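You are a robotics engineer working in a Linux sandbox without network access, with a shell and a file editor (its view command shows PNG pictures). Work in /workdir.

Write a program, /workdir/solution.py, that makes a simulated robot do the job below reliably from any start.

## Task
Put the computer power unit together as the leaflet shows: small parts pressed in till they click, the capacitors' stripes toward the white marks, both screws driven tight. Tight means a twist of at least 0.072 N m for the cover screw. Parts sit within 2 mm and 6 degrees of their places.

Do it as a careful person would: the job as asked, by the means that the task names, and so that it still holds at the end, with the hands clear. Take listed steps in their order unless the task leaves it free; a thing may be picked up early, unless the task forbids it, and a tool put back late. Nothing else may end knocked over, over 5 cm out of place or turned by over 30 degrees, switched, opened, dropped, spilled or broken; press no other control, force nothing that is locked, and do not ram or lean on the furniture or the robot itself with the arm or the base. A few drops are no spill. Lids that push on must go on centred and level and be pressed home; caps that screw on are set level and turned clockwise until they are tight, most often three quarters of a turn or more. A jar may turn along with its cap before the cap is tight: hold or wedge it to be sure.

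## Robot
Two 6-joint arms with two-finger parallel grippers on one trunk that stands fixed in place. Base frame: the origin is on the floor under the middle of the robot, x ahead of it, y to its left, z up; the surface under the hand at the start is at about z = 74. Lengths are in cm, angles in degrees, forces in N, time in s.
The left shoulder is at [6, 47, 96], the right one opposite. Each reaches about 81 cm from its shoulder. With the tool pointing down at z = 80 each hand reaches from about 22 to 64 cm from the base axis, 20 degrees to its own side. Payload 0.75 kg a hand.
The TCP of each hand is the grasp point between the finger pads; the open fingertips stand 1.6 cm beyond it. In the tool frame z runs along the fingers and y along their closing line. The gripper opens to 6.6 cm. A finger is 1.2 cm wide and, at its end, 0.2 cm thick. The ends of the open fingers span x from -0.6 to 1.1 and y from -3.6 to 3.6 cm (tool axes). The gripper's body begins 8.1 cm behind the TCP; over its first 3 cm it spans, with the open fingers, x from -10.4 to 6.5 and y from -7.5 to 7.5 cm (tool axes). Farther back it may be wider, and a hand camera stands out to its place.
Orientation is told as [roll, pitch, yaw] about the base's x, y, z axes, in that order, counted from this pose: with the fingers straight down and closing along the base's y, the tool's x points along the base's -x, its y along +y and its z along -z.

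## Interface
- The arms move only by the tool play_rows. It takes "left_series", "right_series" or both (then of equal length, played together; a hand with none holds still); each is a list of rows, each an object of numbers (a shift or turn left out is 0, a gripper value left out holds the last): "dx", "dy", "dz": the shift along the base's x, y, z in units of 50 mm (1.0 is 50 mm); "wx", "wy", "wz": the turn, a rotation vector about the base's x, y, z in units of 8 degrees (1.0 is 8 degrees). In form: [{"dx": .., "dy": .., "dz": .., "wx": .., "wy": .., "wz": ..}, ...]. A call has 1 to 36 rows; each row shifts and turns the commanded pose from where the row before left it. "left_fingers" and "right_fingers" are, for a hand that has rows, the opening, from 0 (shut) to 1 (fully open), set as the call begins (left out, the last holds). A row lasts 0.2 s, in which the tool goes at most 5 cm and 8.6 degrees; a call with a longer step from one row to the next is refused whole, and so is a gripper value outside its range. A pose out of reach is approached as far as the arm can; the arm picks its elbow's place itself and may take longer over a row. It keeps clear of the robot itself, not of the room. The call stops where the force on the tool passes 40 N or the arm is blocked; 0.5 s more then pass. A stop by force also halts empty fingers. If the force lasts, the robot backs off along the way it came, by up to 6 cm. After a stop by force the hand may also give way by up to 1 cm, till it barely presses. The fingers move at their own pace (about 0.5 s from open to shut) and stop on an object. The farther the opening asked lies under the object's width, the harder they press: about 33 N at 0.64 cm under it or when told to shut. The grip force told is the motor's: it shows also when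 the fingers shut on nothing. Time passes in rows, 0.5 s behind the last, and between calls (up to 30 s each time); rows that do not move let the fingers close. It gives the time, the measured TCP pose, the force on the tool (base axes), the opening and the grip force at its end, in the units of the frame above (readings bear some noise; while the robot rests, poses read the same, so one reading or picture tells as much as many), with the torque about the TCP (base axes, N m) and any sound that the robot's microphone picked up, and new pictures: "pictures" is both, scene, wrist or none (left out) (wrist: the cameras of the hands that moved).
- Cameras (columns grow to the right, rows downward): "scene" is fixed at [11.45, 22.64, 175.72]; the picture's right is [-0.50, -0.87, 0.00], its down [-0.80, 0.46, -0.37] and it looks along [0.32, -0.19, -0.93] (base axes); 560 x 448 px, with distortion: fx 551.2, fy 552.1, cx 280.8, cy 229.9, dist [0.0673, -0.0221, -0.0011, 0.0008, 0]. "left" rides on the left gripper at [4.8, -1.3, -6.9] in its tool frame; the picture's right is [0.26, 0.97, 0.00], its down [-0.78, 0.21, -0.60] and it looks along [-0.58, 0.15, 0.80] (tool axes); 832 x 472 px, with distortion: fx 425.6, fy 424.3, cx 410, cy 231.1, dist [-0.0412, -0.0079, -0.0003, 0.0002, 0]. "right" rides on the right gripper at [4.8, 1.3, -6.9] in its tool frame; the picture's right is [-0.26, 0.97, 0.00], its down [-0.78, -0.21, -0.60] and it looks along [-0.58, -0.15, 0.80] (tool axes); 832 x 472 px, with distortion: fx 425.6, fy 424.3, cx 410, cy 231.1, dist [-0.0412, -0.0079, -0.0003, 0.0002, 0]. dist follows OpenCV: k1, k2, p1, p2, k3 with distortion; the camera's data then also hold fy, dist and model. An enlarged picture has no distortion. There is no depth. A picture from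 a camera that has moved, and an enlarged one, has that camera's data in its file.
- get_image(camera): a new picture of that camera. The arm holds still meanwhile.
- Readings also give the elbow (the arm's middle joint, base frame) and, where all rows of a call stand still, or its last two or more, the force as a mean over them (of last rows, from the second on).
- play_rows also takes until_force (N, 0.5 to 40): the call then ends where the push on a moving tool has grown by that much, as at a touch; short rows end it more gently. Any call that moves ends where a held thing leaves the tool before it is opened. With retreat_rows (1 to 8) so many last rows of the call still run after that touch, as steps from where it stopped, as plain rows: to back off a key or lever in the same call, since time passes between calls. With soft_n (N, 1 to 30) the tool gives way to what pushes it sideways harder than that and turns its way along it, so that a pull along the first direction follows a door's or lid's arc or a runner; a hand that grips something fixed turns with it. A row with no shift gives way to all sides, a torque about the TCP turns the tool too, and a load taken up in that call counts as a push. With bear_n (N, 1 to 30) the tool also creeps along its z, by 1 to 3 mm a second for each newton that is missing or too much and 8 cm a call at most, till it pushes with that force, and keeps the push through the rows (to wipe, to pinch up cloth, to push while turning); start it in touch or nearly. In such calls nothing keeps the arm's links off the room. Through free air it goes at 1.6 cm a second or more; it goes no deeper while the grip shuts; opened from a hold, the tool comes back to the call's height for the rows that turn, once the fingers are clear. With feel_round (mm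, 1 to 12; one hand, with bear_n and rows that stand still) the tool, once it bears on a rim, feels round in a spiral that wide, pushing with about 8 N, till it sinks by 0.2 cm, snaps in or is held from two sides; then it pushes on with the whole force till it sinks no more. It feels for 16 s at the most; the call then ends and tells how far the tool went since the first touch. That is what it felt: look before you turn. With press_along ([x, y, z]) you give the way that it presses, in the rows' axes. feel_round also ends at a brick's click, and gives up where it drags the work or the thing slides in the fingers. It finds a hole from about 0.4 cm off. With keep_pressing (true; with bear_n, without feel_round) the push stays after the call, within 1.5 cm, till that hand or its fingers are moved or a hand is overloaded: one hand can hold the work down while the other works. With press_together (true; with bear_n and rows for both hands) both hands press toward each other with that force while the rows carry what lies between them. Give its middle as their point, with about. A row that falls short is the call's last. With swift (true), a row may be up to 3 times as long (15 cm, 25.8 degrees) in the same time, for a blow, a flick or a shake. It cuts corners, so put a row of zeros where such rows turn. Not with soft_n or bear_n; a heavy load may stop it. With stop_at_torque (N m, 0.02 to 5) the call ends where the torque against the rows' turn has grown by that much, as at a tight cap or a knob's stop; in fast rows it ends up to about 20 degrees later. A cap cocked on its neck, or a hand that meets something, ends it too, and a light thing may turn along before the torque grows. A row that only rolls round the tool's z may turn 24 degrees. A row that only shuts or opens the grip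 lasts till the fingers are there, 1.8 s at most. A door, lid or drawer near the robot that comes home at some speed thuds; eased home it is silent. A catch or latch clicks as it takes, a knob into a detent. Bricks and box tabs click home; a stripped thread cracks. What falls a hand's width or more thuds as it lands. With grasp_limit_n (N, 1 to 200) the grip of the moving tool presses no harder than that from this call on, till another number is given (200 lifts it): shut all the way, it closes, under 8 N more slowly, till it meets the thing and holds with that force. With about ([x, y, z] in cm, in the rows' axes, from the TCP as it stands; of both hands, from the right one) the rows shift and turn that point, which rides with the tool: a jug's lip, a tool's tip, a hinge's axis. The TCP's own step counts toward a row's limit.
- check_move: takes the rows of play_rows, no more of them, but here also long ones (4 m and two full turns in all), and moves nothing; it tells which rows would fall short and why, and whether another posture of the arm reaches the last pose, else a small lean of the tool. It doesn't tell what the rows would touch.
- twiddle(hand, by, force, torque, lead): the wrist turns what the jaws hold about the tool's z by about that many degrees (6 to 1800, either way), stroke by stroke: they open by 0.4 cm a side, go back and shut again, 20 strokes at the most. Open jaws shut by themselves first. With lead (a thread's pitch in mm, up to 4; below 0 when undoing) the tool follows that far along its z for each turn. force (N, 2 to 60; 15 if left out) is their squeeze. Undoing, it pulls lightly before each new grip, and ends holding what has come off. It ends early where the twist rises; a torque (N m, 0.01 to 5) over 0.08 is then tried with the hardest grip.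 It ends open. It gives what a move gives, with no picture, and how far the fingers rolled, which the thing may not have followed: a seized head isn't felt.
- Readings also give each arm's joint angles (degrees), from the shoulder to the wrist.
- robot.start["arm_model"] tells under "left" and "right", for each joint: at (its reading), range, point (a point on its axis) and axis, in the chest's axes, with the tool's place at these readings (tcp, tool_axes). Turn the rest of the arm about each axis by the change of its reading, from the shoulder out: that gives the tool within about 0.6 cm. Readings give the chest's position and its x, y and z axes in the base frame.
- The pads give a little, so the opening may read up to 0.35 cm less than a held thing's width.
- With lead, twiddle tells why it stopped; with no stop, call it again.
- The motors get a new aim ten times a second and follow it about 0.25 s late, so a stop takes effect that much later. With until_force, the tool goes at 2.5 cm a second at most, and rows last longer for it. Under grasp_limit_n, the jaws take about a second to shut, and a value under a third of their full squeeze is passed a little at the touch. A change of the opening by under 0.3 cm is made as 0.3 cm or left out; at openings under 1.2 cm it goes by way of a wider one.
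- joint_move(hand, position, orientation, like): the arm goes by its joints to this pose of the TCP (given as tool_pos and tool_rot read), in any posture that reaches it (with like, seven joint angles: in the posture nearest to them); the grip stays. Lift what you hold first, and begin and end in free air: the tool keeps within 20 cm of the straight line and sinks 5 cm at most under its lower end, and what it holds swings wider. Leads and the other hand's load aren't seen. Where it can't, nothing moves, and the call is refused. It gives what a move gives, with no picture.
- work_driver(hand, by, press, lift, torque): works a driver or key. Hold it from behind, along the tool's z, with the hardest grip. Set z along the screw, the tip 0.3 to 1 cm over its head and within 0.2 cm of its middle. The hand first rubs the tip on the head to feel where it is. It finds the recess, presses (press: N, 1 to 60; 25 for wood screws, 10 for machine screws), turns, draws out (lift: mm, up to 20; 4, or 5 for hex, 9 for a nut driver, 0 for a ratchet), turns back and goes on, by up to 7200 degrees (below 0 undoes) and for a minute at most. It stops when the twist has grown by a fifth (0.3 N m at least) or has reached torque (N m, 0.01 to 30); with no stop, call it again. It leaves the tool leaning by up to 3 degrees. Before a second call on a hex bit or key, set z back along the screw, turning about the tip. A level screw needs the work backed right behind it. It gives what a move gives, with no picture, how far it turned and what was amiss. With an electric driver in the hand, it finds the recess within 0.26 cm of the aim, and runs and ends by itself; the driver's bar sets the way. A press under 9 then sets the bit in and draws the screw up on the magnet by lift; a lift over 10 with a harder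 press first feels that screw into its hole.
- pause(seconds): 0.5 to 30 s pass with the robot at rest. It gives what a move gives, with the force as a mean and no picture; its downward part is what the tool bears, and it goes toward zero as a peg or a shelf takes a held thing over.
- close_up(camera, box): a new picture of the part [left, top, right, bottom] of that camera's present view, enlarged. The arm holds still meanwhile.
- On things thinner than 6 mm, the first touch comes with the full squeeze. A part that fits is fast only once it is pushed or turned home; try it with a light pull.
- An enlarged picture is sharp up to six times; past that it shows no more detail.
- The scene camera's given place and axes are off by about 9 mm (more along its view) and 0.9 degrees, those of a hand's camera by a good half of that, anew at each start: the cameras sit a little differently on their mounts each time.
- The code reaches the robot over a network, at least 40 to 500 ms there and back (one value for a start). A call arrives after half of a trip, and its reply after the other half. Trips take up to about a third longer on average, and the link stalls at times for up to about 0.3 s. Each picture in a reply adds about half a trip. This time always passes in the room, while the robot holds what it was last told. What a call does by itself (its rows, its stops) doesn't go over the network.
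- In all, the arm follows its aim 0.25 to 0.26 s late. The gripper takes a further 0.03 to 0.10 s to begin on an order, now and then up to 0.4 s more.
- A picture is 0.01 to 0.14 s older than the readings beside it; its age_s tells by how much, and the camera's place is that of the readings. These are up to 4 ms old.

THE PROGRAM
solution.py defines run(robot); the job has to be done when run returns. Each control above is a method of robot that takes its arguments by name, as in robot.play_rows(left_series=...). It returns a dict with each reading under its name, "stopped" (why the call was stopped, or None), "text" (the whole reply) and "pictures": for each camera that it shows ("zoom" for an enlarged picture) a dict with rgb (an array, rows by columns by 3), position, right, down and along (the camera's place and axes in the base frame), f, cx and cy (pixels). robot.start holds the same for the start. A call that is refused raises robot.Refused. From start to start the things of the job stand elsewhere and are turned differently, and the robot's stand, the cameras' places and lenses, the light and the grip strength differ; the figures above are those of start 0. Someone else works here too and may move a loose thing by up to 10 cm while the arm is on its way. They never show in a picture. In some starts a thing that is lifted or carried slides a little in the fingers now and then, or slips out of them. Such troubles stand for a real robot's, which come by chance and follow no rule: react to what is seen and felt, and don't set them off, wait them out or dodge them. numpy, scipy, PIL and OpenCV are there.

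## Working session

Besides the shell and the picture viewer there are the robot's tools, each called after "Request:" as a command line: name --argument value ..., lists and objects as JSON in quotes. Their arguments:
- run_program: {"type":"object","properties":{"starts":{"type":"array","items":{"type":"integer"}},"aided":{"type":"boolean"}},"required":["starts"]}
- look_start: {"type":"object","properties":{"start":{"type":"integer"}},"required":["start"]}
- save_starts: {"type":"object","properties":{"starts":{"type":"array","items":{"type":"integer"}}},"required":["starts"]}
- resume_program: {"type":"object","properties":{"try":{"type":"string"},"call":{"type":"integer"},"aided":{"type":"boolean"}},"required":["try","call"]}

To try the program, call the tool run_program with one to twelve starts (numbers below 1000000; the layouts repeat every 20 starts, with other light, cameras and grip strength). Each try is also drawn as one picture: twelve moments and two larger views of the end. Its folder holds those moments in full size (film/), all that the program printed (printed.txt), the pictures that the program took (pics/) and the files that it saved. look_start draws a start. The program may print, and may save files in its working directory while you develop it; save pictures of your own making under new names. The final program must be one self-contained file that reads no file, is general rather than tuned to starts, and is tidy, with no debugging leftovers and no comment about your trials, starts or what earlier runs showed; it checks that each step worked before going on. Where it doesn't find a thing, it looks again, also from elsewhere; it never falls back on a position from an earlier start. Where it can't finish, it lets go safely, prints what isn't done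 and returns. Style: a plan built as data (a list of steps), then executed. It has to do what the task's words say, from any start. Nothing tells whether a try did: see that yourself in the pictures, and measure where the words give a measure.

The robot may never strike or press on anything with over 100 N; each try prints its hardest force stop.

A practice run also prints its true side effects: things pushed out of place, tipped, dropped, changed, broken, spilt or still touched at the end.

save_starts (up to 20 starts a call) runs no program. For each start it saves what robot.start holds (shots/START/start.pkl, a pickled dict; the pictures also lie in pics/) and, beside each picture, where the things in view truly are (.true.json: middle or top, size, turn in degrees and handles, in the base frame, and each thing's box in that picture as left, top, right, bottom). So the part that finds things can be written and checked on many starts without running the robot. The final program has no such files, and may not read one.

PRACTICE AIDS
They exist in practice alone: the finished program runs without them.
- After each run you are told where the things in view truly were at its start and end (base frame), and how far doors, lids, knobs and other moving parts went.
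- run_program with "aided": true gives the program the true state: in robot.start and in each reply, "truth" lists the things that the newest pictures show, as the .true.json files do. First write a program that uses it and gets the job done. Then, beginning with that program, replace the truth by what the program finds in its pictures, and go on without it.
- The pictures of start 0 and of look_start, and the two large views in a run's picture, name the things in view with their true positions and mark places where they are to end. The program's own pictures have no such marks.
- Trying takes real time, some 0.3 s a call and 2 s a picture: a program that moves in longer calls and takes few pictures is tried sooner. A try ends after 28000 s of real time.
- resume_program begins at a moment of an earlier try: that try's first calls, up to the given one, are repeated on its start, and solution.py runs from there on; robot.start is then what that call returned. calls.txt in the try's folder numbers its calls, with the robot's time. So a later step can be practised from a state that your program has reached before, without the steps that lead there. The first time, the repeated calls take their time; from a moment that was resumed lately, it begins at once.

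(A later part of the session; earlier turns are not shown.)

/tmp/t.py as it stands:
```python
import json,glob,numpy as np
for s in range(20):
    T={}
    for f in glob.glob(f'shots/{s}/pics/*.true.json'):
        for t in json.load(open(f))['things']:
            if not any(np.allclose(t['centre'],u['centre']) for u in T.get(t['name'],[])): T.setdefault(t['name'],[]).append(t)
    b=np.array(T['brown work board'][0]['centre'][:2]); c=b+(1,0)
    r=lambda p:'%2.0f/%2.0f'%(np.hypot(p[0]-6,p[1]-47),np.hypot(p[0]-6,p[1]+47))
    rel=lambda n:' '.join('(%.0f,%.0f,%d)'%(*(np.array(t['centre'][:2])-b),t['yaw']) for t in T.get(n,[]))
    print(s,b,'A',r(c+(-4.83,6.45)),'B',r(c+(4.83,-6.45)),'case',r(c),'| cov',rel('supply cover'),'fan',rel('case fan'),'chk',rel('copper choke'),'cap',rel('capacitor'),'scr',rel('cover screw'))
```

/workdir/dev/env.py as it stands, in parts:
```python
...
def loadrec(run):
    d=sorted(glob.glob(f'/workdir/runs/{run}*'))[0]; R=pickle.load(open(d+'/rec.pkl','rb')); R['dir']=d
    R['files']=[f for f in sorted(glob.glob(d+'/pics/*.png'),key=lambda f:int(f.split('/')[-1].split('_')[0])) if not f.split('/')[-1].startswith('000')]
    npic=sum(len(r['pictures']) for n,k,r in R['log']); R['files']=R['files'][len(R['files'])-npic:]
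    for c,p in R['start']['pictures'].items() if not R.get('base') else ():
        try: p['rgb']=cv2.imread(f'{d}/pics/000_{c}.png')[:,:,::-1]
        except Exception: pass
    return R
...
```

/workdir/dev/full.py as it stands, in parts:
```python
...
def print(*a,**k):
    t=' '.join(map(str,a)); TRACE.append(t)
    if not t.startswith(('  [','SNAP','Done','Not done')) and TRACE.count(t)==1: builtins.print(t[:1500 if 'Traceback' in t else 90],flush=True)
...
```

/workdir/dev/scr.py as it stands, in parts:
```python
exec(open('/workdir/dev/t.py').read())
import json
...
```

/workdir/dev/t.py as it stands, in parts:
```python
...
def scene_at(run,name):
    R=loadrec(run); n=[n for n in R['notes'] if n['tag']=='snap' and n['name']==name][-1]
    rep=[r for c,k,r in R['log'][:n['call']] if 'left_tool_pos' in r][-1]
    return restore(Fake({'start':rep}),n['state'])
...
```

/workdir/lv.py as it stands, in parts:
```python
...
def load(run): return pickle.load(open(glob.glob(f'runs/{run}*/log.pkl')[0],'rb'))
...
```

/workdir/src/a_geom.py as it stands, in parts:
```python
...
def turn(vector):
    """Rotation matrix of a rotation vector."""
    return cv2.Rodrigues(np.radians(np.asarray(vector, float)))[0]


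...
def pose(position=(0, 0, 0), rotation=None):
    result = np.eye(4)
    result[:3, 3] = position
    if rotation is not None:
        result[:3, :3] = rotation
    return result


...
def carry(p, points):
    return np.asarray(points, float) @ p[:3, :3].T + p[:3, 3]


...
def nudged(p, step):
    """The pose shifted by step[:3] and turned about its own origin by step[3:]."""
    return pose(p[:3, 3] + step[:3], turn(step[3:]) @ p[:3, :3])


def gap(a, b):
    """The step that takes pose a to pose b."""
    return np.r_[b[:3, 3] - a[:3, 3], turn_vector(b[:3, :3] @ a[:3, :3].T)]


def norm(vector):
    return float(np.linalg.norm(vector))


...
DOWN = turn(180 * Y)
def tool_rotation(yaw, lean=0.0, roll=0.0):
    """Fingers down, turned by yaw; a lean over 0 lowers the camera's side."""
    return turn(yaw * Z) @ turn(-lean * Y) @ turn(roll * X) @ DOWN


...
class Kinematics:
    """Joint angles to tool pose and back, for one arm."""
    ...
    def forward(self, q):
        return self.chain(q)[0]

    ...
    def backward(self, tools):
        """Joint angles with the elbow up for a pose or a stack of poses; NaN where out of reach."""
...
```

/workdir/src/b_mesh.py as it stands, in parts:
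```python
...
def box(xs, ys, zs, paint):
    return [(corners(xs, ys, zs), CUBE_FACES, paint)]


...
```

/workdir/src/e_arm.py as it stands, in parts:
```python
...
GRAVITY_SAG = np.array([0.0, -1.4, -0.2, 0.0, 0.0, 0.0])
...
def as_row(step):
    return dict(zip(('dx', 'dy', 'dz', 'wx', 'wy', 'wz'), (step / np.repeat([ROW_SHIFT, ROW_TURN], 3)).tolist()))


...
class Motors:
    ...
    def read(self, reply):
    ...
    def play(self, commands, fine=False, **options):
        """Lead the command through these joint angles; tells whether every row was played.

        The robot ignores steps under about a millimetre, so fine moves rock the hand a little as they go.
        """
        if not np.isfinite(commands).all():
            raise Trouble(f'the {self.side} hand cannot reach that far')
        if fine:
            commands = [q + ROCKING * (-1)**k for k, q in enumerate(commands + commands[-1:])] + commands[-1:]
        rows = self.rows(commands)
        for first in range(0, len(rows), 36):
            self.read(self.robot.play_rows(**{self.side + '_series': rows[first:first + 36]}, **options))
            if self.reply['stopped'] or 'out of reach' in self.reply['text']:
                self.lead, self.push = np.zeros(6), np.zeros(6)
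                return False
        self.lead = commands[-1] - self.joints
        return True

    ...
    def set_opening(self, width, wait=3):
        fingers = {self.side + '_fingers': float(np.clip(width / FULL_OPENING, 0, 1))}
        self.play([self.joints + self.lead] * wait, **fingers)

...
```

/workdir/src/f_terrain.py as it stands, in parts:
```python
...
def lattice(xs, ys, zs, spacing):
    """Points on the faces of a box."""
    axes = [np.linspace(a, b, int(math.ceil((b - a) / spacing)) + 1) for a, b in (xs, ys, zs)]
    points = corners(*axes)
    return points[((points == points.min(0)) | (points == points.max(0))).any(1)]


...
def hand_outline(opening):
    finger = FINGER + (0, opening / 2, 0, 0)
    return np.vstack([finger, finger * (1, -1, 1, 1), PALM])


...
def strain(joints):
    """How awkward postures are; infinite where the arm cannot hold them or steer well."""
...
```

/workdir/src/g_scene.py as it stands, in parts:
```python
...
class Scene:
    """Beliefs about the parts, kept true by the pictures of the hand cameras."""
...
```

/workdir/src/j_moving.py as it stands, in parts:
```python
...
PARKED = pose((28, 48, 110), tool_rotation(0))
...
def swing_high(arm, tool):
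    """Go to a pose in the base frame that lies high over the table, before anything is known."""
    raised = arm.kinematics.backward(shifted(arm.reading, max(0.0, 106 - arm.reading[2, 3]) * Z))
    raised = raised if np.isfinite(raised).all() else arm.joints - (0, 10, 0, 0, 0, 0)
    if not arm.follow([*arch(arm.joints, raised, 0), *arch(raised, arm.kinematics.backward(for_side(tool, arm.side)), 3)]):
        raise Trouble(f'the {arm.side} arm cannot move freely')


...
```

```bash
cd /workdir; cat src/f_terrain.py; sed -n 60,131p src/a_geom.py; cat dev/rec.py | head -40
```

```text
# ---------------------------------------------------------------- keeping clear

MARGINS = np.array([0.1, 0.2, 0.4, 0.8, 1.5, 2.5, 4.5])


def lattice(xs, ys, zs, spacing):
    """Points on the faces of a box."""
    axes = [np.linspace(a, b, int(math.ceil((b - a) / spacing)) + 1) for a, b in (xs, ys, zs)]
    points = corners(*axes)
    return points[((points == points.min(0)) | (points == points.max(0))).any(1)]


def finger_outline():
    """Points on the finger of the +y side, with the grade of margin that each needs."""
    points = []
    for z in (1.6, 1.25, 0.9, 0.45, 0.0, -0.6, -1.2, -2.0, -2.8, -3.6):
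        part = (1.6 - z) / 5.2
        for x in np.linspace(-0.2 - 1.8 * part, 0.8 + 1.2 * part, 3 + int(3 * part)):
            points += [(x, y, z, 0 if z > -0.1 else 1) for y in (0.5 * part, 0.16 + 2.25 * part)]
    knuckle = lattice((-2.8, 2.8), (0.55, 3.2), (-7.0, -4.5), 1.4)
    return np.vstack([points, np.c_[knuckle, np.full(len(knuckle), 2)]])


FINGER = finger_outline()
PALM = np.vstack([np.c_[points, np.full(len(points), grade)] for points, grade in (
    (lattice((-3.1, 3.1), (-7.5, 7.5), (-9.6, -7.2), 1.6), 3),
    (lattice((3.1, 6.5), (-2.6, 2.6), (-9.6, -6.9), 1.8), 3),
    (lattice((-2.1, 2.1), (-2.1, 2.1), (-2.3, 0), 1.5) @ turn(-25 * Y) + (-8.25, 0, -10.4), 3),
    (lattice((-3.0, 3.0), (-3.0, 3.0), (-22.0, -10.0), 3.0), 4))])


def hand_outline(opening):
    finger = FINGER + (0, opening / 2, 0, 0)
    return np.vstack([finger, finger * (1, -1, 1, 1), PALM])


def surface_points(mesh, count):
    """Points strewn evenly over a mesh, the face of each, and the area that each stands for."""
    a, b, c = (mesh.points[mesh.faces[:, k]] for k in range(3))
    areas = np.cumsum(np.linalg.norm(np.cross(b - a, c - a), axis=1) / 2)
    face = np.searchsorted(areas, (np.arange(count) + 0.5) / count * areas[-1])
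    u, v = np.sqrt(np.arange(count) * 0.7549 % 1)[:, None], (np.arange(count) * 0.5698 % 1)[:, None]
    return a[face] * (1 - u) + b[face] * u * (1 - v) + c[face] * u * v, face, areas[-1] / count


class Terrain:
    """How high things stand over each spot. What clears it may also rise straight up."""

    CELL, CORNER, SHAPE = 0.1, np.array([-40.0, -60.0]), (800, 1200)

    def __init__(self, things):
        heights = np.full(self.SHAPE, -1.2, np.float32)
        tops = np.vstack([carry(place, mesh.points)[mesh.faces[mesh.normals @ place[2, :3] > -0.01]]
                          for mesh, place in things])
        outlines = np.rint((tops[..., 1::-1] - self.CORNER[::-1]) / self.CELL * 16).astype(np.int32)
        levels = tops[..., 2].max(1)
        for k in np.argsort(levels):
            cv2.fillConvexPoly(heights, outlines[k], float(levels[k]), shift=4)
        self.heights, self.grown = heights, np.empty((len(MARGINS), *self.SHAPE), np.float32)
        reached = 0
        for grade, margin in enumerate(MARGINS):
            for reached in range(reached + 1, round(margin / self.CELL) + 1):
                shape = cv2.MORPH_CROSS if reached % 2 else cv2.MORPH_RECT
                heights = cv2.dilate(heights, cv2.getStructuringElement(shape, (3, 3)))
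            self.grown[grade] = heights + 0.8 * margin

    def cells(self, points):
        cells = np.clip((points[..., :2] - self.CORNER) / self.CELL + 0.5, 0, np.subtract(self.SHAPE, 1)).astype(int)
        return cells[..., 0], cells[..., 1]

    def room(self, points, grades):
        """How far each point lies over the terrain grown by the margin of its grade."""
        return points[..., 2] - self.grown[(np.clip(grades, 0, len(MARGINS) - 1), *self.cells(points))]

    def clearance(self, tools, outline, extra=0):
        """The least room of an outline, for each of a stack of poses."""
        points = outline[:, :3] @ np.swapaxes(tools[:, :3, :3], 1, 2) + tools[:, None, :3, 3]
        return self.room(points, outline[:, 3].astype(int) + extra).min(1)

    def forearm_clearance(self, arm, joints):
        swing, upper = np.radians(arm.kinematics.sense * joints[:, 0]), np.radians(joints[:, 1] + UPPER_ARM_BEND)
        lower = np.radians(joints[:, 1] + joints[:, 2])
        along = np.linspace(0.3, 1.0, 6) * FOREARM
        out = UPPER_ARM * np.sin(upper)[:, None] + np.sin(lower)[:, None] * along
        up = UPPER_ARM * np.cos(upper)[:, None] + np.cos(lower)[:, None] * along
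        points = np.stack([out * np.cos(swing)[:, None], out * np.sin(swing)[:, None], up - 2.0], -1)
        return self.room(carry(arm.ends()[0], points + arm.kinematics.shoulder), 6).min(1)

    def in_sight(self, eyes, target):
        """Whether the target can be seen from each of these places."""
        rays = eyes - target
        steps = np.arange(1.0, 20.0, 0.2)[:, None, None] * rays / np.linalg.norm(rays, axis=1, keepdims=True) + target
        return (steps[..., 2] > self.heights[self.cells(steps)]).all(0)


def strain(joints):
    """How awkward postures are; infinite where the arm cannot hold them or steer well."""
    with np.errstate(invalid='ignore'):
        slack = np.minimum(joints - JOINT_LOW, JOINT_HIGH - joints).min(-1)
        stretch = joints[..., 2] - UPPER_ARM_BEND
        usable = (slack > 3) & (stretch > 14) & (joints[..., 4] > 12)
        cost = (np.maximum(35 - stretch, 0) / 20)**2 + (np.maximum(30 - joints[..., 4], 0) / 18)**2
        cost += (np.maximum(15 - slack, 0) / 12)**2 + (joints[..., 3] / 150)**2
    return np.where(usable, cost, np.inf)


def eased(count):
    return (1 - np.cos(np.linspace(0, np.pi, count + 1)[1:])) / 2


def straight(arm, start, end, pace=1.0):
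    """Joint angles along the straight line between two poses, a row apart."""
    step = gap(start, end)
    count = int(1.6 * max(norm(step[:3]) / pace, norm(step[3:]) / (3 * pace))) + 1
    return arm.joints_for(np.array([nudged(start, step * part) for part in eased(count)]))


def arch(start, end, rise):
    """Joint angles from one posture to another, with the shoulder raised on the way."""
    count = int(1.6 * max(np.abs((end - start) * (2.2, 2.2, 1.5, 1, 1, 0.7)).max() / 9, rise / 3)) + 2
    parts = eased(count)
    path = start + parts[:, None] * (end - start)
    lift = rise * 2 * np.sqrt(parts * (1 - parts))
    path[:, 1] -= lift
    path[:, 4] = np.clip(path[:, 4] + lift * np.cos(np.radians(path[:, 3])), 5, JOINT_HIGH[4] - 3)
    return path


def way_to(arm, goal, terrain, outline):
    """Joint angles that lead to a pose: straight up, over everything, and straight down."""
    def stairs(tool, margin):
        lifts = np.array([0.0, 1.5, 3.0, 5.0, 7.0, 9.0, 12.0, 15.0, 18.0, 22.0])
        tools = np.array([shifted(tool, lift * Z) for lift in lifts])
        joints = arm.joints_for(tools)
        fine = (joints[:, 2] > UPPER_ARM_BEND + 12) & (joints > JOINT_LOW).all(1) & (joints < JOINT_HIGH).all(1)
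        fine = (fine | (lifts == 0)) & np.isfinite(joints).all(1) & (terrain.clearance(tools, outline, margin) > 0)
        return list(zip(lifts[fine], tools[fine], joints[fine]))[:3]

    start = arm.tool()
    for near, far in ((2, 3), (2, 2), (1, 2), (1, 1), (0, 1), (0, 0)):
        choices = [(up[0] + down[0] + 0.7 * rise, up, down, rise)
                   for up in stairs(start, near) for down in stairs(goal, near) for rise in (0, 4, 8, 13, 19, 27)]
        for _, up, down, rise in sorted(choices, key=lambda choice: choice[0]):
            path = arch(up[2], down[2], rise)
            dense = np.linspace(np.vstack([up[2], path[:-1]]), path, 3, endpoint=False).reshape(-1, 6)
            tools = np.array([arm.tool(joints) for joints in dense])
            away = np.minimum(*[np.linalg.norm(tools[:, :3, 3] - end[1][:3, 3], axis=1) for end in (up, down)]) > 4
            if (terrain.clearance(tools, outline, near).min() > -0.1 and terrain.forearm_clearance(arm, dense).min() > 0
                    and (terrain.clearance(tools, outline, far)[away] > 0).all()):
                return [*(straight(arm, start, up[1]) if up[0] else ()), *path,
                        *(straight(arm, down[1], goal) if down[0] else ())]
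    return None
def unit(vector):
    return np.asarray(vector, float) / max(norm(vector), 1e-12)


def wrapped(angle):
    return (angle + 180.0) % 360.0 - 180.0


def heading(vector):
    return math.degrees(math.atan2(vector[1], vector[0]))


DOWN = turn(180 * Y)


def tool_rotation(yaw, lean=0.0, roll=0.0):
    """Fingers down, turned by yaw; a lean over 0 lowers the camera's side."""
    return turn(yaw * Z) @ turn(-lean * Y) @ turn(roll * X) @ DOWN


# ---------------------------------------------------------------- kinematics

UPPER_ARM, UPPER_ARM_BEND, FOREARM, HAND = 30.585, 11.227, 30.0, 19.97
JOINT_LOW = np.array([-175.0, -104.0, 2.0, -175.0, -105.0, -175.0])
JOINT_HIGH = np.array([175.0, 70.0, 178.0, 175.0, 126.0, 175.0])


class Kinematics:
    """Joint angles to tool pose and back, for one arm."""

    def __init__(self, shoulder, sense):
        self.shoulder = np.asarray(shoulder, float)
        self.sense = sense

    def chain(self, q):
        """The tool pose, and the point and axis of each joint."""
        s = self.sense
        base = turn(s * q[0] * Z)
        elbow = self.shoulder + UPPER_ARM * base @ turn((q[1] + UPPER_ARM_BEND) * Y)[:, 2]
        fore = base @ turn((q[1] + q[2]) * Y) @ turn(s * q[3] * Z)
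        wrist = elbow + FOREARM * fore[:, 2]
        tool = fore @ turn(q[4] * Y) @ turn(s * q[5] * Z)
        points = np.array([self.shoulder, self.shoulder, elbow, wrist, wrist, wrist])
        axes = np.array([s * Z, base[:, 1], base[:, 1], s * fore[:, 2], fore[:, 1], s * tool[:, 2]])
        return pose(wrist + HAND * tool[:, 2], tool), points, axes

    def forward(self, q):
        return self.chain(q)[0]

    def jacobian(self, q):
        tool, points, axes = self.chain(q)
        return np.vstack([np.radians(np.cross(axes, tool[:3, 3] - points)).T, axes.T])

    def backward(self, tools):
        """Joint angles with the elbow up for a pose or a stack of poses; NaN where out of reach."""
        wrist = tools[..., :3, 3] - HAND * tools[..., :3, 2] - self.shoulder
        reach = np.linalg.norm(wrist, axis=-1)
        reach = np.where((reach > 8.0) & (reach < UPPER_ARM + FOREARM), reach, np.nan)
        swing = np.arctan2(wrist[..., 1], wrist[..., 0])
        slope = np.arccos(wrist[..., 2] / reach)
        upper = slope - np.arccos((UPPER_ARM**2 + reach**2 - FOREARM**2) / (2 * UPPER_ARM * reach))
        lower = slope + np.arccos((FOREARM**2 + reach**2 - UPPER_ARM**2) / (2 * FOREARM * reach))
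        outward = np.stack([np.cos(swing), np.sin(swing), 0 * swing], -1)
        along = outward * np.sin(lower)[..., None] + Z * np.cos(lower)[..., None]
        across = np.cross(Z, outward)
        rest = np.stack([np.cross(across, along), across, along], -2) @ tools[..., :3, :3]
        bend = np.arccos(np.clip(rest[..., 2, 2], -1, 1))
        twist = np.arctan2(rest[..., 1, 2], rest[..., 0, 2])
        roll = np.arctan2(rest[..., 2, 1], -rest[..., 2, 0])
        upper = upper - np.radians(UPPER_ARM_BEND)
        s = self.sense
        return np.degrees(np.stack([s * swing, upper, lower - upper, s * twist, bend, s * roll], -1))
import pickle,time,traceback,copy
np.set_printoptions(precision=2,suppress=True,linewidth=200)
class Recorder:
    def __init__(s,robot):
        s.robot=robot; s.start=robot.start; s.Refused=robot.Refused; s.log=[]; s.notes=[]; s.npic=0; s.t0=time.time(); s.inside=0
    def __getattr__(s,name):
        if name.startswith('__'): raise AttributeError(name)
        def call(**k):
            t=time.time(); r=getattr(s.robot,name)(**k); s.inside+=time.time()-t
            for p in (r.get('pictures') or {}).values(): p['index']=s.npic; s.npic+=1
            s.log.append((name,k,slim(r))); return r
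        return call
    def note(s,tag,**k): s.notes.append(dict(tag=tag,call=len(s.log),**copy.deepcopy(k)))
    def save(s):
        pickle.dump(dict(base=s.base,start=slim(s.start),log=s.log,notes=s.notes),open('rec.pkl','wb'))
        print('calls',len(s.log),'pics',s.npic,'real %.0f s, robot %.0f s'%(time.time()-s.t0,s.inside))
def slim(r):
    r=dict(r); r['pictures']={c:{k:v for k,v in p.items() if k!='rgb'} for c,p in (r.get('pictures') or {}).items()}; return r
```

```bash
cd /workdir; cat build.py; cat > dev/x_body.py <<'E'
def run(robot):
    S=Scene(robot); arm=S.arms['left']; swing_high(S.arms['right'],PARKED); swing_high(arm,pose((32,28,100),tool_rotation(0)))
    rng=np.random.default_rng(0); out=[]
    arm.set_opening(2.0)
    for k in range(1100):
        while True:
            T=pose((rng.uniform(18,26),rng.uniform(12,42),rng.uniform(76.5,83)),turn(rng.uniform(-45,10)*-Y)@turn(rng.uniform(-45,45)*X)@tool_rotation(rng.choice([90,-90,rng.uniform(-180,180)])))
            q=arm.kinematics.backward(T)
            if np.isfinite(q).all() and np.isfinite(strain(q)): break
        tools=[arm.kinematics.forward(p) for p in np.linspace(arm.joints,q,6)]
        rows=[as_row(gap(a,b)) for a,b in zip(tools,tools[1:])]
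        try: t=robot.check_move(left_series=rows)['text']
        except robot.Refused as e: t='REFUSED'
        out.append((T,q,t))
    pickle.dump((out,arm.reading,arm.joints+arm.lead,arm.joints),open('body.pkl','wb'))
    print(sum('body' in t for _,_,t in out),sum('no clear posture' in t for _,_,t in out))
E
python3 build.py dev/rec.py dev/x_body.py
```

```text
import sys,glob
# build.py [extra files]: src/*.py (or those named after --only) + extras -> solution.py
args=sys.argv[1:]
parts=sorted(glob.glob('src/*.py'))
if args and args[0].startswith('--upto='):
    u=args.pop(0)[7:]; parts=[p for p in parts if p[4]<=u]
open('solution.py','w').write('\n\n'.join(open(p).read().rstrip('\n')+'\n' for p in parts+args))
```

Request:
run_program --starts '[1]'

```text
start 1: the program ran to its end; ended at 107 s after 1103 calls; force stops 0; side effects: none; picture: runs/040_start1/film.png
truly, at the start (base frame, cm): supply board middle [38.5, 27.6, 78.6], turned -90.0 degrees; case fan middle [35.8, 47.6, 79.2], turned 83.0 degrees; supply cover middle [38.6, -16.2, 79.8], turned -81.0 degrees; ceramic fuse middle [21.0, 27.5, 76.3], turned -90.0 degrees; copper choke middle [43.1, 43.4, 75.8], turned -118.0 degrees; control card middle [21.0, 37.0, 77.8], turned -90.0 degrees; capacitor middle [31.9, -3.6, 76.3], turned -26.0 degrees; capacitor middle [37.4, 37.0, 76.3], turned 93.0 degrees; cover screw middle [23.8, 26.3, 75.5], turned 138.0 degrees; cover screw middle [47.0, 16.2, 75.5], turned -18.0 degrees; cross screwdriver middle [23.8, -20.9, 85.4], turned -114.0 degrees; steel supply case middle [33.5, 10.4, 79.3], turned -90.0 degrees; brown work board middle [32.5, 10.5, 78.3], turned -90.0 degrees; power unit leaflet middle [63.6, 7.0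, 87.3], turned -91.0 degrees
truly, at the end (base frame, cm): supply board middle [38.5, 27.6, 78.6], turned -90.0 degrees; case fan middle [35.8, 47.6, 79.2], turned 83.0 degrees; supply cover middle [38.6, -16.2, 79.8], turned -81.0 degrees; ceramic fuse middle [21.0, 27.5, 76.3], turned -90.0 degrees; copper choke middle [43.1, 43.4, 75.8], turned -118.0 degrees; control card middle [21.0, 37.0, 77.8], turned -90.0 degrees; capacitor middle [31.9, -3.6, 76.3], turned -26.0 degrees; capacitor middle [37.4, 37.0, 76.3], turned 93.0 degrees; cover screw middle [23.8, 26.3, 75.5], turned 138.0 degrees; cover screw middle [47.0, 16.2, 75.5], turned -18.0 degrees; steel supply case middle [33.5, 10.4, 79.3], turned -90.0 degrees; brown work board middle [32.5, 10.5, 78.3], turned -90.0 degrees; cross screwdriver middle [23.8, -20.9, 85.4], turned -114.0 degrees; replacement battery middle [41.5, -63.5, 74.9], turned 2.0 degrees; power unit leaflet middle [63.6, 7.0, 87.3], turned -91.0 degrees
307 307
```

```bash
cd /workdir; export OMP_NUM_THREADS=1 OPENBLAS_NUM_THREADS=1; cat > /tmp/a.py <<'E'
exec(open('/workdir/dev/t.py').read())
out,reading,cmd,q0=pickle.load(open('runs/040_start1/body.pkl','rb'))
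K=Kinematics((6,47,96),-1)
print(np.round(gap(reading,K.forward(cmd+GRAVITY_SAG*0.6)),2))
T=np.array([o[0] for o in out]); bad=np.array(['body' in o[2] for o in out])
H=hand_outline(2.0)
P=H[:,:3]@np.swapaxes(T[:,:3,:3],1,2)+T[:,None,:3,3]
def sdf(P,fx,top):
    d=np.stack([P[...,0]-fx,P[...,2]-top],-1); return np.linalg.norm(np.maximum(d,0),axis=-1)+np.minimum(d.max(-1),0)
best=[]
for fx in np.arange(13,20,0.5):
  for top in np.arange(80,92,0.5):
    d=sdf(P,fx,top).min(1); o=np.argsort(d); err=np.cumsum(~bad[o])+bad.sum()-np.cumsum(bad[o]); k=err.argmin(); best.append((err[k],fx,top,d[o][k]))
print(sorted(best)[:6])
from scipy.optimize import differential_evolution
# box(es) in the tool frame against the trunk
def pts(b): return lattice((b[0],b[1]),(-b[2],b[2]),(b[3],b[4]),99)
def edges(b):
    c=pts(b); E=[np.linspace(c[i],c[j],9) for i in range(len(c)) for j in range(i) if (c[i]!=c[j]).sum()==1]; return np.vstack(E)
def dist(p):
    Q=np.vstack([edges(p[2:7]),edges((p[7],p[8],p[9],p[4+2],1.6))])
    return sdf(Q@np.swapaxes(T[:,:3,:3],1,2)+T[:,None,:3,3],p[0],p[1]).min(1)
def cost(p): d=dist(p)-p[10]; return np.logaddexp(0,np.where(bad,d,-d)*4).sum()
r=differential_evolution(cost,[(14,19),(80,88),(-11,-1),(1,8),(3,9),(-14,-9.5),(-9,-5),(-3,-.1),(.1,3),(.5,4),(0,2.5)],maxiter=25,popsize=8,seed=1,polish=True)
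d=dist(r.x)-r.x[10]; print(np.round(r.x,1),r.fun,((d<0)!=bad).sum())
E
time python3 /tmp/a.py
```

```text
[-0.04  0.11  0.35 -0.25 -0.14 -0.02]
[(np.int64(43), np.float64(17.5), np.float64(82.5), np.float64(0.06239260697834226)), (np.int64(43), np.float64(18.0), np.float64(83.0), np.float64(-0.43760739302165774)), (np.int64(43), np.float64(18.5), np.float64(83.5), np.float64(-0.9376073930216577)), (np.int64(43), np.float64(19.0), np.float64(84.0), np.float64(-1.4376073930216577)), (np.int64(43), np.float64(19.5), np.float64(84.5), np.float64(-1.9376073930216577)), (np.int64(45), np.float64(17.0), np.float64(82.0), np.float64(0.491117618248893))]
[ 17.6  87.   -4.7   3.    4.  -12.4  -7.4  -0.1   0.7   1.4   0. ] 190.43813495329306 68
real	1m24.439s
user	1m21.728s
sys	0m1.606s
```

```bash
cd /workdir; export OMP_NUM_THREADS=1 OPENBLAS_NUM_THREADS=1; cat > /tmp/a.py <<'E'
exec(open('/workdir/dev/t.py').read())
import re
R=loadrec('039_start21'); K=Kinematics((6,47,96),-1)
def sdf(P,fx,top):
    d=np.stack([P[...,0]-fx,P[...,2]-top],-1); return np.linalg.norm(np.maximum(d,0),axis=-1)+np.minimum(d.max(-1),0)
S=scene_at('039_start21','s2'); arm=S.arms['left']
print('errors',np.round(arm.errors,1))
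last=None; k=0
for i,(n,a,r) in enumerate(R['log'][:262]):
    if 'left_tool_pos' in r and n=='play_rows': last=r
    if n=='check_move' and i>170:
        T=pose(last['left_tool_pos'],Rotation.from_euler('xyz',last['left_tool_rot'],degrees=True).as_matrix()@DOWN)
        for row in a['left_series']: T=nudged(T,np.array([row[k] for k in ('dx','dy','dz','wx','wy','wz')])*np.repeat([5,8],3))
        k+=1
        if k%5==1: print(k,np.round(T[:3,3],1),'z',np.round(T[:3,2],2),'x',np.round(T[:3,0],1),np.round(K.backward(T)).astype(int),'d %.1f %.1f'%tuple(sdf(carry(T,hand_outline(o)[:,:3]),17.5,82.5).min() for o in (2,6.6)),'open',last['left_gripper_width'],re.findall(r'row [\d, ]+ \(|short by [^;]*',r['text']))
E
time python3 /tmp/a.py
```

```text
errors [ 0.6 -0.2  0.1  0.   0.1  0.8 -1.5 -0.3  0.4  0.5  0.5 -2.6  0.  -0.   0.  -0.  -0.1  0.3 -0.  -0.   0.  -0.1  0.1 -0.1]
1 [21.2 27.  77.6] z [-0.16 -0.   -0.99] x [-0.  1.  0.] [ 47  14 138  12  35 -51] d 0.2 -1.2 open 6.56 ['row 6, 7 (', 'short by 1.4 cm and 12.0 degrees']
6 [21.1 27.5 77.3] z [-0.16  0.12 -0.98] x [ 0.  -1.  -0.1] [ 50  16 135   4  40 138] d 0.2 -1.3 open 6.56 ['row 5, 6, 7 (', 'short by 0.5 cm and 1.0 degrees']
11 [21.1 27.3 77.6] z [-0.15  0.25 -0.96] x [-0.  -1.  -0.2] [ 54  19 131  -2  47 146] d 0.1 -1.3 open 6.56 ['row 5, 6, 7 (', 'short by 0.4 cm and 1.0 degrees']
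16 [21.4 27.8 77.5] z [-0.33 -0.01 -0.94] x [ 0. -1. -0.] [ 41  18 134  18  44 118] d 1.4 -0.3 open 6.56 ['row 6, 7 (', 'short by 1.7 cm and 4.0 degrees']
21 [21.1 27.7 77.6] z [-0.16 -0.01 -0.99] x [ 0. -1.  0.] [ 46  13 139  13  34 127] d 0.2 -1.3 open 6.56 ['row 5, 6, 7 (', 'short by 0.4 cm and 1.0 degrees']
26 [21.1 26.8 77.5] z [-0.16  0.12 -0.98] x [-0.   1.   0.1] [ 51  16 134   4  41 -41] d 0.2 -1.2 open 6.56 ['row 6, 7 (', 'short by 1.7 cm and 14.0 degrees']
31 [21.1 27.  77.3] z [-0.16 -0.   -0.99] x [-0.  1.  0.] [ 47  14 138  12  34 -52] d 0.1 -1.3 open 6.56 ['row 6, 7 (', 'short by 1.6 cm and 13.0 degrees']
36 [21.1 26.8 77.3] z [-0.16  0.12 -0.98] x [-0.   1.   0.1] [ 51  17 134   4  41 -41] d 0.1 -1.3 open 6.56 ['row 6, 7 (', 'short by 1.8 cm and 15.0 degrees']
41 [21.1 27.3 77.3] z [-0.15  0.25 -0.96] x [-0.  -1.  -0.2] [ 54  19 131  -2  47 146] d 0.1 -1.4 open 6.56 ['row 5, 6, 7 (', 'short by 0.6 cm and 1.0 degrees']
46 [21.1 27.3 77.6] z [-0.15  0.25 -0.96] x [-0.  -1.  -0.2] [ 54  19 131  -2  47 146] d 0.1 -1.3 open 6.56 ['row 5, 6, 7 (', 'short by 0.4 cm and 1.0 degrees']
51 [21.4 27.1 77.5] z [-0.33  0.   -0.94] x [-0.  1.  0.] [ 42  18 133  18  45 -61] d 1.5 -0.3 open 6.56 ['row 7 (', 'short by 3.4 cm and 26.0 degrees']
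56 [21.4 27.5 77.5] z [-0.32  0.12 -0.94] x [-0.  -1.  -0.1] [ 45  20 130  11  49 127] d 1.4 -0.3 open 6.56 ['row 6, 7 (', 'short by 1.5 cm and 3.0 degrees']
61 [21.4 28.  77.4] z [-0.33 -0.14 -0.94] x [ 0.1 -1.   0.1] [ 37  16 138  28  40 106] d 1.2 -0.4 open 6.56 ['row 6, 7 (', 'short by 2.3 cm and 4.0 degrees']
66 [21.4 27.6 77.5] z [-0.32 -0.25 -0.91] x [-0.1  1.  -0.2] [ 33  16 140  39  38 -86] d 1.1 -0.4 open 6.56 ['row 6, 7 (', 'short by 0.4 cm and 3.0 degrees']
71 [21.4 27.8 77.4] z [-0.31 -0.38 -0.87] x [-0.2  0.9 -0.3] [  28   17  143   51   38 -102] d 0.9 -0.6 open 6.56 ['row 6, 7 (', 'short by 0.8 cm and 7.0 degrees']
76 [21.1 26.7 77.2] z [-0.15  0.25 -0.96] x [0.  1.  0.3] [ 54  20 129  -2  48 -34] d 0.1 -1.5 open 6.56 ['row 6, 7 (', 'short by 2.1 cm and 18.0 degrees']
81 [21.1 27.1 77.5] z [-0.14  0.37 -0.92] x [-0.  -0.9 -0.4] [ 57  23 126  -6  55 151] d 0.0 -1.6 open 6.56 ['row 5, 6, 7 (', 'short by 1.2 cm and 3.0 degrees']
86 [21.4 27.3 77.5] z [-0.31  0.25 -0.92] x [-0.1 -1.  -0.2] [ 49  23 126   5  55 134] d 1.2 -0.4 open 6.56 ['row 6, 7 (', 'short by 2.2 cm and 5.0 degrees']
real	0m0.733s
user	0m0.629s
sys	0m0.083s
```

```bash
cd /workdir; cat src/d_vision.py
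```

```text
# ---------------------------------------------------------------- seeing
# Things are found by drawing their meshes as a camera should see them and moving
# them until the drawn edges lie on the edges in the picture.

# A mesh that rides on the pose named frame; a blind one only hides what is behind it.
Body = namedtuple('Body', 'mesh frame offset blind', defaults=(np.eye(4), False))
# A belief that frame lies at mean, relative to parent; spread is the covariance in the parent's axes.
Belief = namedtuple('Belief', 'frame parent mean spread')

OPPONENT = np.array([[0.3, 0.3, 0.3], [1.0, 0.0, -1.0], [0.58, -1.16, 0.58]], np.float32)
PAINT_RGB = np.array([paint[:3] for paint in PAINTS.values()], np.float32)
PAINT_SURE = np.array([paint[3] for paint in PAINTS.values()])


def tones(rgb):
    """Brightness and two hues on a log scale, where casts and shadows are mere offsets."""
    return np.log(np.asarray(rgb, np.float32) + 14.0) @ OPPONENT.T


def look_up(image, pixels):
    flat = np.asarray(pixels, np.float32).reshape(-1, 2)
    padded = np.zeros((-(-len(flat) // 4096) * 4096 or 4096, 2), np.float32)
    padded[:len(flat)] = flat
    values = cv2.remap(image, padded.reshape(-1, 4096, 2), None, cv2.INTER_LINEAR, borderMode=cv2.BORDER_REPLICATE)
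    return values.reshape(len(padded), -1)[:len(flat)].reshape(pixels.shape[:-1] + image.shape[2:])


def spread_of(*deviations):
    return np.diag(np.square(np.asarray(deviations, float)))


def both(rotation):
    return np.kron(np.eye(2), rotation[:3, :3])


def lever(arm):
    """Takes a step about one point to the same step about a point arm away."""
    result = np.eye(6)
    result[:3, 3:] = np.radians(np.cross(np.eye(3), arm).T)
    return result


class View:
    """A picture without distortion, from a camera that rides at mount on the pose named frame."""

    def __init__(self, picture, frame, mount, bodies=()):
        self.frame, self.mount, self.bodies = frame, mount, list(bodies)
        self.f, self.centre = float(picture['f']), np.array([picture['cx'], picture['cy']], float)
        self.rgb = np.ascontiguousarray(picture['rgb'])
        self.height, self.width = self.rgb.shape[:2]
        self.zoom = math.sqrt(self.f / 425)
        if 'dist' in picture:
            lens = np.array([[self.f, 0, self.centre[0]], [0, picture['fy'], self.centre[1]], [0, 0, 1]])
            ideal = np.array([[self.f, 0, self.centre[0]], [0, self.f, self.centre[1]], [0, 0, 1]])
            maps = cv2.initUndistortRectifyMap(lens, np.asarray(picture['dist'], float), None, ideal,
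                                               (self.width, self.height), cv2.CV_32FC1)
            self.rgb = cv2.remap(self.rgb, *maps, cv2.INTER_CUBIC, borderMode=cv2.BORDER_REPLICATE)
        self.tones = tones(cv2.GaussianBlur(self.rgb.astype(np.float32), (0, 0), 0.7))

    def camera(self, poses):
        return poses[self.frame] @ self.mount

    def pixels(self, local):
        return self.f * local[..., :2] / np.maximum(local[..., 2:], 0.05) + self.centre

    def project(self, poses, points):
        return self.pixels(carry(inverse(self.camera(poses)), points))

    def on_level(self, poses, pixels, height):
        """Where the rays through these pixels meet a level plane."""
        camera = self.camera(poses)
        pixels = np.asarray(pixels, float)
        rays = np.concatenate([(pixels - self.centre) / self.f, np.ones(pixels.shape[:-1] + (1,))], -1) @ camera[:3, :3].T
        return camera[:3, 3] + rays * ((height - camera[2, 3]) / np.minimum(rays[..., 2:], -1e-3))

    def holds(self, pixels, margin=0):
        return ((pixels >= margin) & (pixels <= (self.width - 1 - margin, self.height - 1 - margin))).all(-1)


def ranges(starts, counts):
    """The runs start, start + 1, ... joined, and the run that each number belongs to."""
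    run = np.repeat(np.arange(len(counts)), counts)
    return np.arange(len(run)) + np.repeat(starts - np.cumsum(counts) + counts, counts), run


def rasterize(view, triangles):
    """Index (-1 for none) and depth of the nearest triangle at each pixel."""
    width, height = view.width, view.height
    seen = view.pixels(triangles)
    ahead = triangles[..., 2].min(1) > 0.05
    low, high = seen.min(1), seen.max(1)
    top = np.where(ahead, np.clip(np.ceil(low[:, 1]), 0, height), 0).astype(int)
    bottom = np.where(ahead, np.clip(np.floor(high[:, 1]) + 1, 0, height), height).astype(int)
    borders = np.cross(np.roll(triangles, -1, 1), np.roll(triangles, -2, 1))
    volume = np.einsum('ij,ij->i', triangles[:, 0], borders[:, 0])
    shown = (volume < -1e-9) & (triangles[..., 2].max(1) > 0.05) & ~(ahead & ((high[:, 0] < 0) | (low[:, 0] > width)))
    borders /= np.where(shown, volume, 1.0)[:, None, None]
    rows, face = ranges(top, np.where(shown, bottom - top, 0))
    slope = borders[face, :, 0] / view.f
    level = (borders[face, :, 1] * ((rows - view.centre[1]) / view.f)[:, None] + borders[face, :, 2]
             - slope * view.centre[0])
    slope = np.where(np.abs(slope) < 1e-12, 1e-12, slope)
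    crossing = -level / slope
    left = np.clip(np.ceil(np.where(slope > 0, crossing, -1e9).max(1) - 1e-6), 0, width).astype(int)
    right = np.clip(np.floor(np.where(slope < 0, crossing, 1e9).min(1) + 1e-6) + 1, 0, width).astype(int)
    columns, span = ranges(left, np.maximum(right - left, 0))
    nearness = slope.sum(1)[span] * columns + level.sum(1)[span]
    keys = np.zeros(width * height, np.int64)
    np.maximum.at(keys, (rows * width)[span] + columns, ((nearness * 1e9).astype(np.int64) << 20) + face[span] + 1)
    keys = keys.reshape(height, width)
    return (keys & 0xFFFFF) - 1, 1e9 / np.maximum(keys >> 20, 1e5)


class Drawing:
    """What a view should show, with points sampled along the edges that are in plain sight."""

    def __init__(self, view, bodies, poses, spacing=5.0):
        bodies = bodies + view.bodies
        self.view, self.bodies = view, bodies
        to_camera = inverse(view.camera(poses))
        places = [poses[body.frame] @ body.offset for body in bodies]
        points = [carry(to_camera @ place, body.mesh.points) for body, place in zip(bodies, places)]
        triangles = [p[body.mesh.faces] for body, p in zip(bodies, points)]
        face, self.depth = rasterize(view, np.vstack(triangles))
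        upward = np.concatenate([body.mesh.normals @ place[2, :3] for body, place in zip(bodies, places)] + [[1.0]])
        paint = np.concatenate([body.mesh.paint for body in bodies] + [[list(PAINTS).index('table')]])
        owner = np.repeat(np.r_[np.arange(len(bodies)), -1], [len(t) for t in triangles] + [1])
        self.face_rgb = PAINT_RGB[paint] * (0.62 + 0.38 * np.clip(upward, -0.3, 1.0))[:, None]
        self.face, self.owner, self.paint = face, owner[face], paint[face]
        blind = np.array([body.blind for body in bodies] + [False])
        self.hidden = cv2.dilate(blind[self.owner].astype(np.uint8), np.ones((7, 7), np.uint8)) > 0

        found = [self.sample(k, points[k], triangles[k], spacing) for k, body in enumerate(bodies) if not body.blind]
        body, edge, part, local, direction = (np.concatenate(column) for column in zip(*found))
        at = view.pixels(local)
        along = view.pixels(local + 0.01 * direction) - at
        normal = along[:, ::-1] * (1, -1) / np.maximum(np.linalg.norm(along, axis=1, keepdims=True), 1e-9)
        beside = np.rint(at[:, None] + normal[:, None] * np.array([-2.6, -1.1, 1.1, 2.6])[:, None]).astype(int)
        column, row = beside[..., 0], beside[..., 1]
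        faces = face[row, column]
        shade = tones(self.face_rgb)[faces]
        contrast = (shade[:, 2] + shade[:, 3] - shade[:, 0] - shade[:, 1]) / 2
        strength = np.linalg.norm(contrast, axis=1)
        paints = paint[faces]
        depths = self.depth[row[:, 1:3], column[:, 1:3]]
        stepped = np.abs(depths[:, 0] - depths[:, 1]) > 0.4
        keep = ((depths.max(1) > local[:, 2] * (1 - 2.5 / view.f) - 0.04)
                & (owner[faces[:, 1:3]] == body[:, None]).any(1) & ~self.hidden[row, column].any(1)
                & (paints[:, 0] == paints[:, 1]) & (paints[:, 2] == paints[:, 3])
                & ((strength > 0.08) | stepped))
        unlike = paints[:, 1] != paints[:, 2]
        sure = PAINT_SURE[paints[:, 1:3]].all(1)
        self.trust = np.where(unlike, np.where(sure, 1.0, 0.7), 0.35)[keep]
        self.signed = (sure & (strength > np.where(unlike, 0.15, 0.25)))[keep]
        self.contrast = (np.where(strength[:, None] > 0.08, contrast, X) / np.maximum(strength, 0.08)[:, None])[keep]
        self.contrast /= np.linalg.norm(self.contrast, axis=1, keepdims=True)
        self.body, self.edge, self.part, self.normal = body[keep], edge[keep], part[keep], normal[keep]
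        self.frames = np.array([b.frame for b in bodies])[self.body]
        self.anchored = local[keep]
        for frame in set(self.frames):
            mine = self.frames == frame
            self.anchored[mine] = carry(inverse(to_camera @ poses[frame]), self.anchored[mine])
        self.targets = self.scores = self.fit = None

    def sample(self, index, points, triangles, spacing):
        mesh, view = self.bodies[index].mesh, self.view
        facing = np.einsum('ij,ij->i', np.cross(triangles[:, 1], triangles[:, 2]), triangles[:, 0]) < 0
        sides = facing[mesh.sides]
        edges = np.flatnonzero(np.where(mesh.sharp, sides.any(1), sides[:, 0] != sides[:, 1]))
        a, b = points[mesh.edges[edges, 0]], points[mesh.edges[edges, 1]]
        length = np.linalg.norm(view.pixels(a) - view.pixels(b), axis=1) / spacing
        counts = np.minimum(np.floor(length + (edges * 0.618) % 1), 600).astype(int)
        step, run = ranges(np.zeros(len(edges), int), counts)
        part = (step + 0.5) / counts[run]
        local = a[run] + part[:, None] * (b - a)[run]
        keep = (local[:, 2] > 1.0) & view.holds(view.pixels(local), 5)
        direction = (b - a) / np.maximum(np.linalg.norm(b - a, axis=1, keepdims=True), 1e-9)
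        return np.full(keep.sum(), index), edges[run][keep], part[keep], local[keep], direction[run][keep]

    def image(self):
        return self.face_rgb[self.face]

    def locate(self, poses):
        """The edge points in the world, in the camera's axes and in the picture."""
        world = np.empty_like(self.anchored)
        for frame in set(self.frames):
            mine = self.frames == frame
            world[mine] = carry(poses[frame], self.anchored[mine])
        local = carry(inverse(self.view.camera(poses)), world)
        return world, local, self.view.pixels(local)

    def share(self, frame):
        """For each point: 1 if it rides on the frame, -1 if the camera does, 0 if both or neither."""
        return (self.frames == frame).astype(float) - (self.view.frame == frame)

    def drift(self, poses, local):
        """How each point moves in the picture for a shift in the world."""
        axes = self.view.camera(poses)[:3, :3].T
        return (axes[:2] - (local[:, :2] / local[:, 2:])[:, :, None] * axes[2]) * (self.view.f / local[:, 2])[:, None, None]

    def match(self, poses, reach):
        """Note the likeliest edges in the picture within reach pixels across each point."""
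        at = self.locate(poses)[2]
        steps = np.arange(-int(reach) - 2, int(reach) + 3)
        line = at[:, None] + self.normal[:, None] * steps[:, None]
        along = 1.6 * self.normal[:, None, ::-1] * (1, -1)
        profile = look_up(self.view.tones, np.stack([line - along, line, line + along])).mean(0)
        change = profile[:, 2:] - profile[:, :-2]
        size = np.linalg.norm(change, axis=2)
        agreed = np.einsum('ijk,ik->ij', change, self.contrast)
        response = np.where(self.signed[:, None], agreed - 0.3 * np.sqrt(np.maximum(size**2 - agreed**2, 0)), size)
        before, here, after = response[:, :-2], response[:, 1:-1], response[:, 2:]
        peaks = np.where((here >= before) & (here > after), here - np.where(self.signed, 0.015, 0.03)[:, None], 0)
        best = np.argsort(-peaks, axis=1)[:, :4]
        before, here, after, peaks = (np.take_along_axis(v, best, 1) for v in (before, here, after, peaks))
        offset = steps[2:-2][best] + np.clip((after - before) / np.maximum(2 * (2 * here - before - after), 1e-6), -0.5, 0.5)
        self.targets = np.einsum('ij,ij->i', at, self.normal)[:, None] + offset
        peaks = np.maximum(peaks, 0) * self.view.holds(at, 2)[:, None]
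        self.scores = peaks / (peaks + 0.08)

    def pull(self, poses, names, blur):
        """Normal equations of this view for the free poses, with matches weighed at blur pixels."""
        world, local, at = self.locate(poses)
        misses = self.targets - np.einsum('ij,ij->i', at, self.normal)[:, None]
        width = np.hypot(blur * self.view.zoom, 0.015 * self.view.f / local[:, 2])
        shares = self.scores**2 * np.exp(-0.5 * (misses / width[:, None])**2)
        total = shares.sum(1)
        self.fit = total / (total + 0.06)
        self.miss = (shares * misses).sum(1) / np.maximum(total, 1e-12)
        weight = self.trust * self.fit
        crowd = np.bincount(self.body, weight, len(self.bodies))[self.body]
        self.weight = 0.25 * weight / (1.0 + crowd / 60.0) / width**2
        across = np.einsum('ij,ijk->ik', self.normal, self.drift(poses, local))
        rows = np.hstack([self.share(name)[:, None] * np.c_[across, np.radians(np.cross(world - poses[name][:3, 3], across))]
                          for name in names])
        return rows.T @ (rows * self.weight[:, None]), rows.T @ (self.weight * self.miss)


def belief_pull(belief, poses, names):
    """The miss of a belief and its change with each free pose, in the parent's axes."""
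    parent, child = poses[belief.parent], poses[belief.frame]
    axes = both(parent).T
    rows = np.zeros((6, 6 * len(names)))
    for k, name in enumerate(names):
        if name == belief.frame:
            rows[:, 6 * k:6 * k + 6] = axes
        elif name == belief.parent:
            rows[:, 6 * k:6 * k + 6] = -axes @ lever(child[:3, 3] - parent[:3, 3])
    return axes @ gap(child, parent @ belief.mean), rows


class Fit:
    """Poses that best explain some views, given beliefs about the free ones."""

    def __init__(self, views, bodies, poses, beliefs):
        self.views, self.bodies, self.poses, self.beliefs = views, bodies, dict(poses), beliefs
        self.names = list(dict.fromkeys(belief.frame for belief in beliefs))
        self.drawings, self.spread = [], None

    def draw(self):
        self.drawings = [Drawing(view, self.bodies, self.poses) for view in self.views]
        return self

    def equations(self, blur=None):
        matrix, vector = np.zeros((6 * len(self.names),) * 2), np.zeros(6 * len(self.names))
        for belief in self.beliefs:
            miss, rows = belief_pull(belief, self.poses, self.names)
            weighed = rows.T @ np.linalg.inv(belief.spread)
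            matrix, vector = matrix + weighed @ rows, vector + weighed @ miss
        for drawing in self.drawings if blur else ():
            more = drawing.pull(self.poses, self.names, blur)
            matrix, vector = matrix + more[0], vector + more[1]
        return matrix, vector

    def move(self, step):
        for name, part in zip(self.names, step.reshape(-1, 6)):
            self.poses[name] = nudged(self.poses[name], part)

    def carry_along(self, frame, moved):
        """Put a frame at a new pose, together with the frames that rest on it."""
        change = moved @ inverse(self.poses[frame])
        for name in self.riders(frame):
            self.poses[name] = change @ self.poses[name]

    def riders(self, frame):
        return [frame] + [name for b in self.beliefs if b.parent == frame for name in self.riders(b.frame)]

    def settle(self, reach, finest=0.8):
        for drawing in self.drawings:
            drawing.match(self.poses, reach * drawing.view.zoom)
        for blur in np.geomspace(max(reach / 2.5, finest), max(finest, reach / 10), 8):
            matrix, vector = self.equations(blur)
            self.move(np.linalg.solve(matrix, vector))
        self.spread = np.linalg.inv(matrix)
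        return self

    def refine(self, *reaches):
        for reach in reaches:
            self.draw().settle(reach)
        return self

    def search(self, frame, spread, scales=(6.0, 3.0), tries=1500):
        """Move one pose to the best of many drawn at random, comparing blurred pictures."""
        random = np.random.default_rng(0)
        for scale in scales:
            probes = [self.probe(drawing, frame, scale) for drawing in self.draw().drawings]
            probes = [probe for probe in probes if len(probe[1])]
            if not probes:
                break
            weights = np.linalg.inv(spread)
            steps = random.multivariate_normal(np.zeros(6), spread, tries)
            steps[0] = 0
            for shrink in (0.3, 0.15, 0.07, 0.0):
                score = sum(self.likeness(steps, *probe) for probe in probes) / len(probes)
                score -= 0.002 * np.einsum('ij,jk,ik->i', steps, weights, steps)
                best = steps[np.argsort(-score)[:20]]
                steps = np.vstack([best, np.repeat(best, tries // 40, 0)])
                steps[20:] += shrink * random.multivariate_normal(np.zeros(6), spread, len(steps) - 20)
            self.carry_along(frame, nudged(self.poses[frame], best[0]))
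            spread = spread * 0.16
        return self

    def probe(self, drawing, frame, scale):
        def slopes(image):
            soft = cv2.GaussianBlur(cv2.resize(image, None, fx=0.5, fy=0.5, interpolation=cv2.INTER_AREA), (0, 0), scale / 2)
            slope = np.dstack([cv2.Sobel(soft, cv2.CV_32F, 1, 0), cv2.Sobel(soft, cv2.CV_32F, 0, 1)]) * scale / 8
            return slope / (np.linalg.norm(slope, axis=2, keepdims=True) + 0.06)

        world, local, at = drawing.locate(self.poses)
        share = sum(drawing.share(name) for name in self.riders(frame))
        drift = drawing.drift(self.poses, local) * share[:, None, None]
        motion = np.concatenate([drift, np.radians(np.cross((world - self.poses[frame][:3, 3])[:, None], drift))], 2)
        moving = np.flatnonzero((share != 0) & drawing.view.holds(at, 2))
        moving = moving[::max(1, len(moving) // 400)]
        expected = slopes(tones(drawing.image()))[tuple((at[moving, ::-1] / 2).astype(int).T)]
        seen = np.pad(slopes(drawing.view.tones), ((1, 1), (1, 1), (0, 0)))
        return seen, at[moving], motion[moving], expected * drawing.trust[moving, None]

    @staticmethod
    def likeness(steps, seen, at, motion, expected):
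        moved = (at.ravel() + steps @ motion.reshape(-1, 6).T).reshape(len(steps), -1, 2) / 2 + 1.25
        column = np.clip(moved[..., 0], 0, seen.shape[1] - 1).astype(int)
        row = np.clip(moved[..., 1], 0, seen.shape[0] - 1).astype(int)
        return np.einsum('ijk,jk->i', seen[row, column], expected) / max(np.square(expected).sum(), 1e-6)

    def support(self, *frames):
        """Which share of the edges of some frames' bodies (or of all) was found, and how many there are."""
        found = count = 0.0
        for drawing in self.drawings:
            mine = np.isin(drawing.frames, frames, invert=not frames)
            found += (drawing.trust * drawing.fit)[mine].sum()
            count += drawing.trust[mine].sum()
        return found / max(count, 1.0), count

    def belief(self, frame, parent='world'):
        """What is now known of a frame, relative to a parent."""
        mean = inverse(self.poses[parent]) @ self.poses[frame]
        rows = belief_pull(Belief(frame, parent, mean, None), self.poses, self.names)[1]
        return Belief(frame, parent, mean, rows @ self.spread @ rows.T)
```

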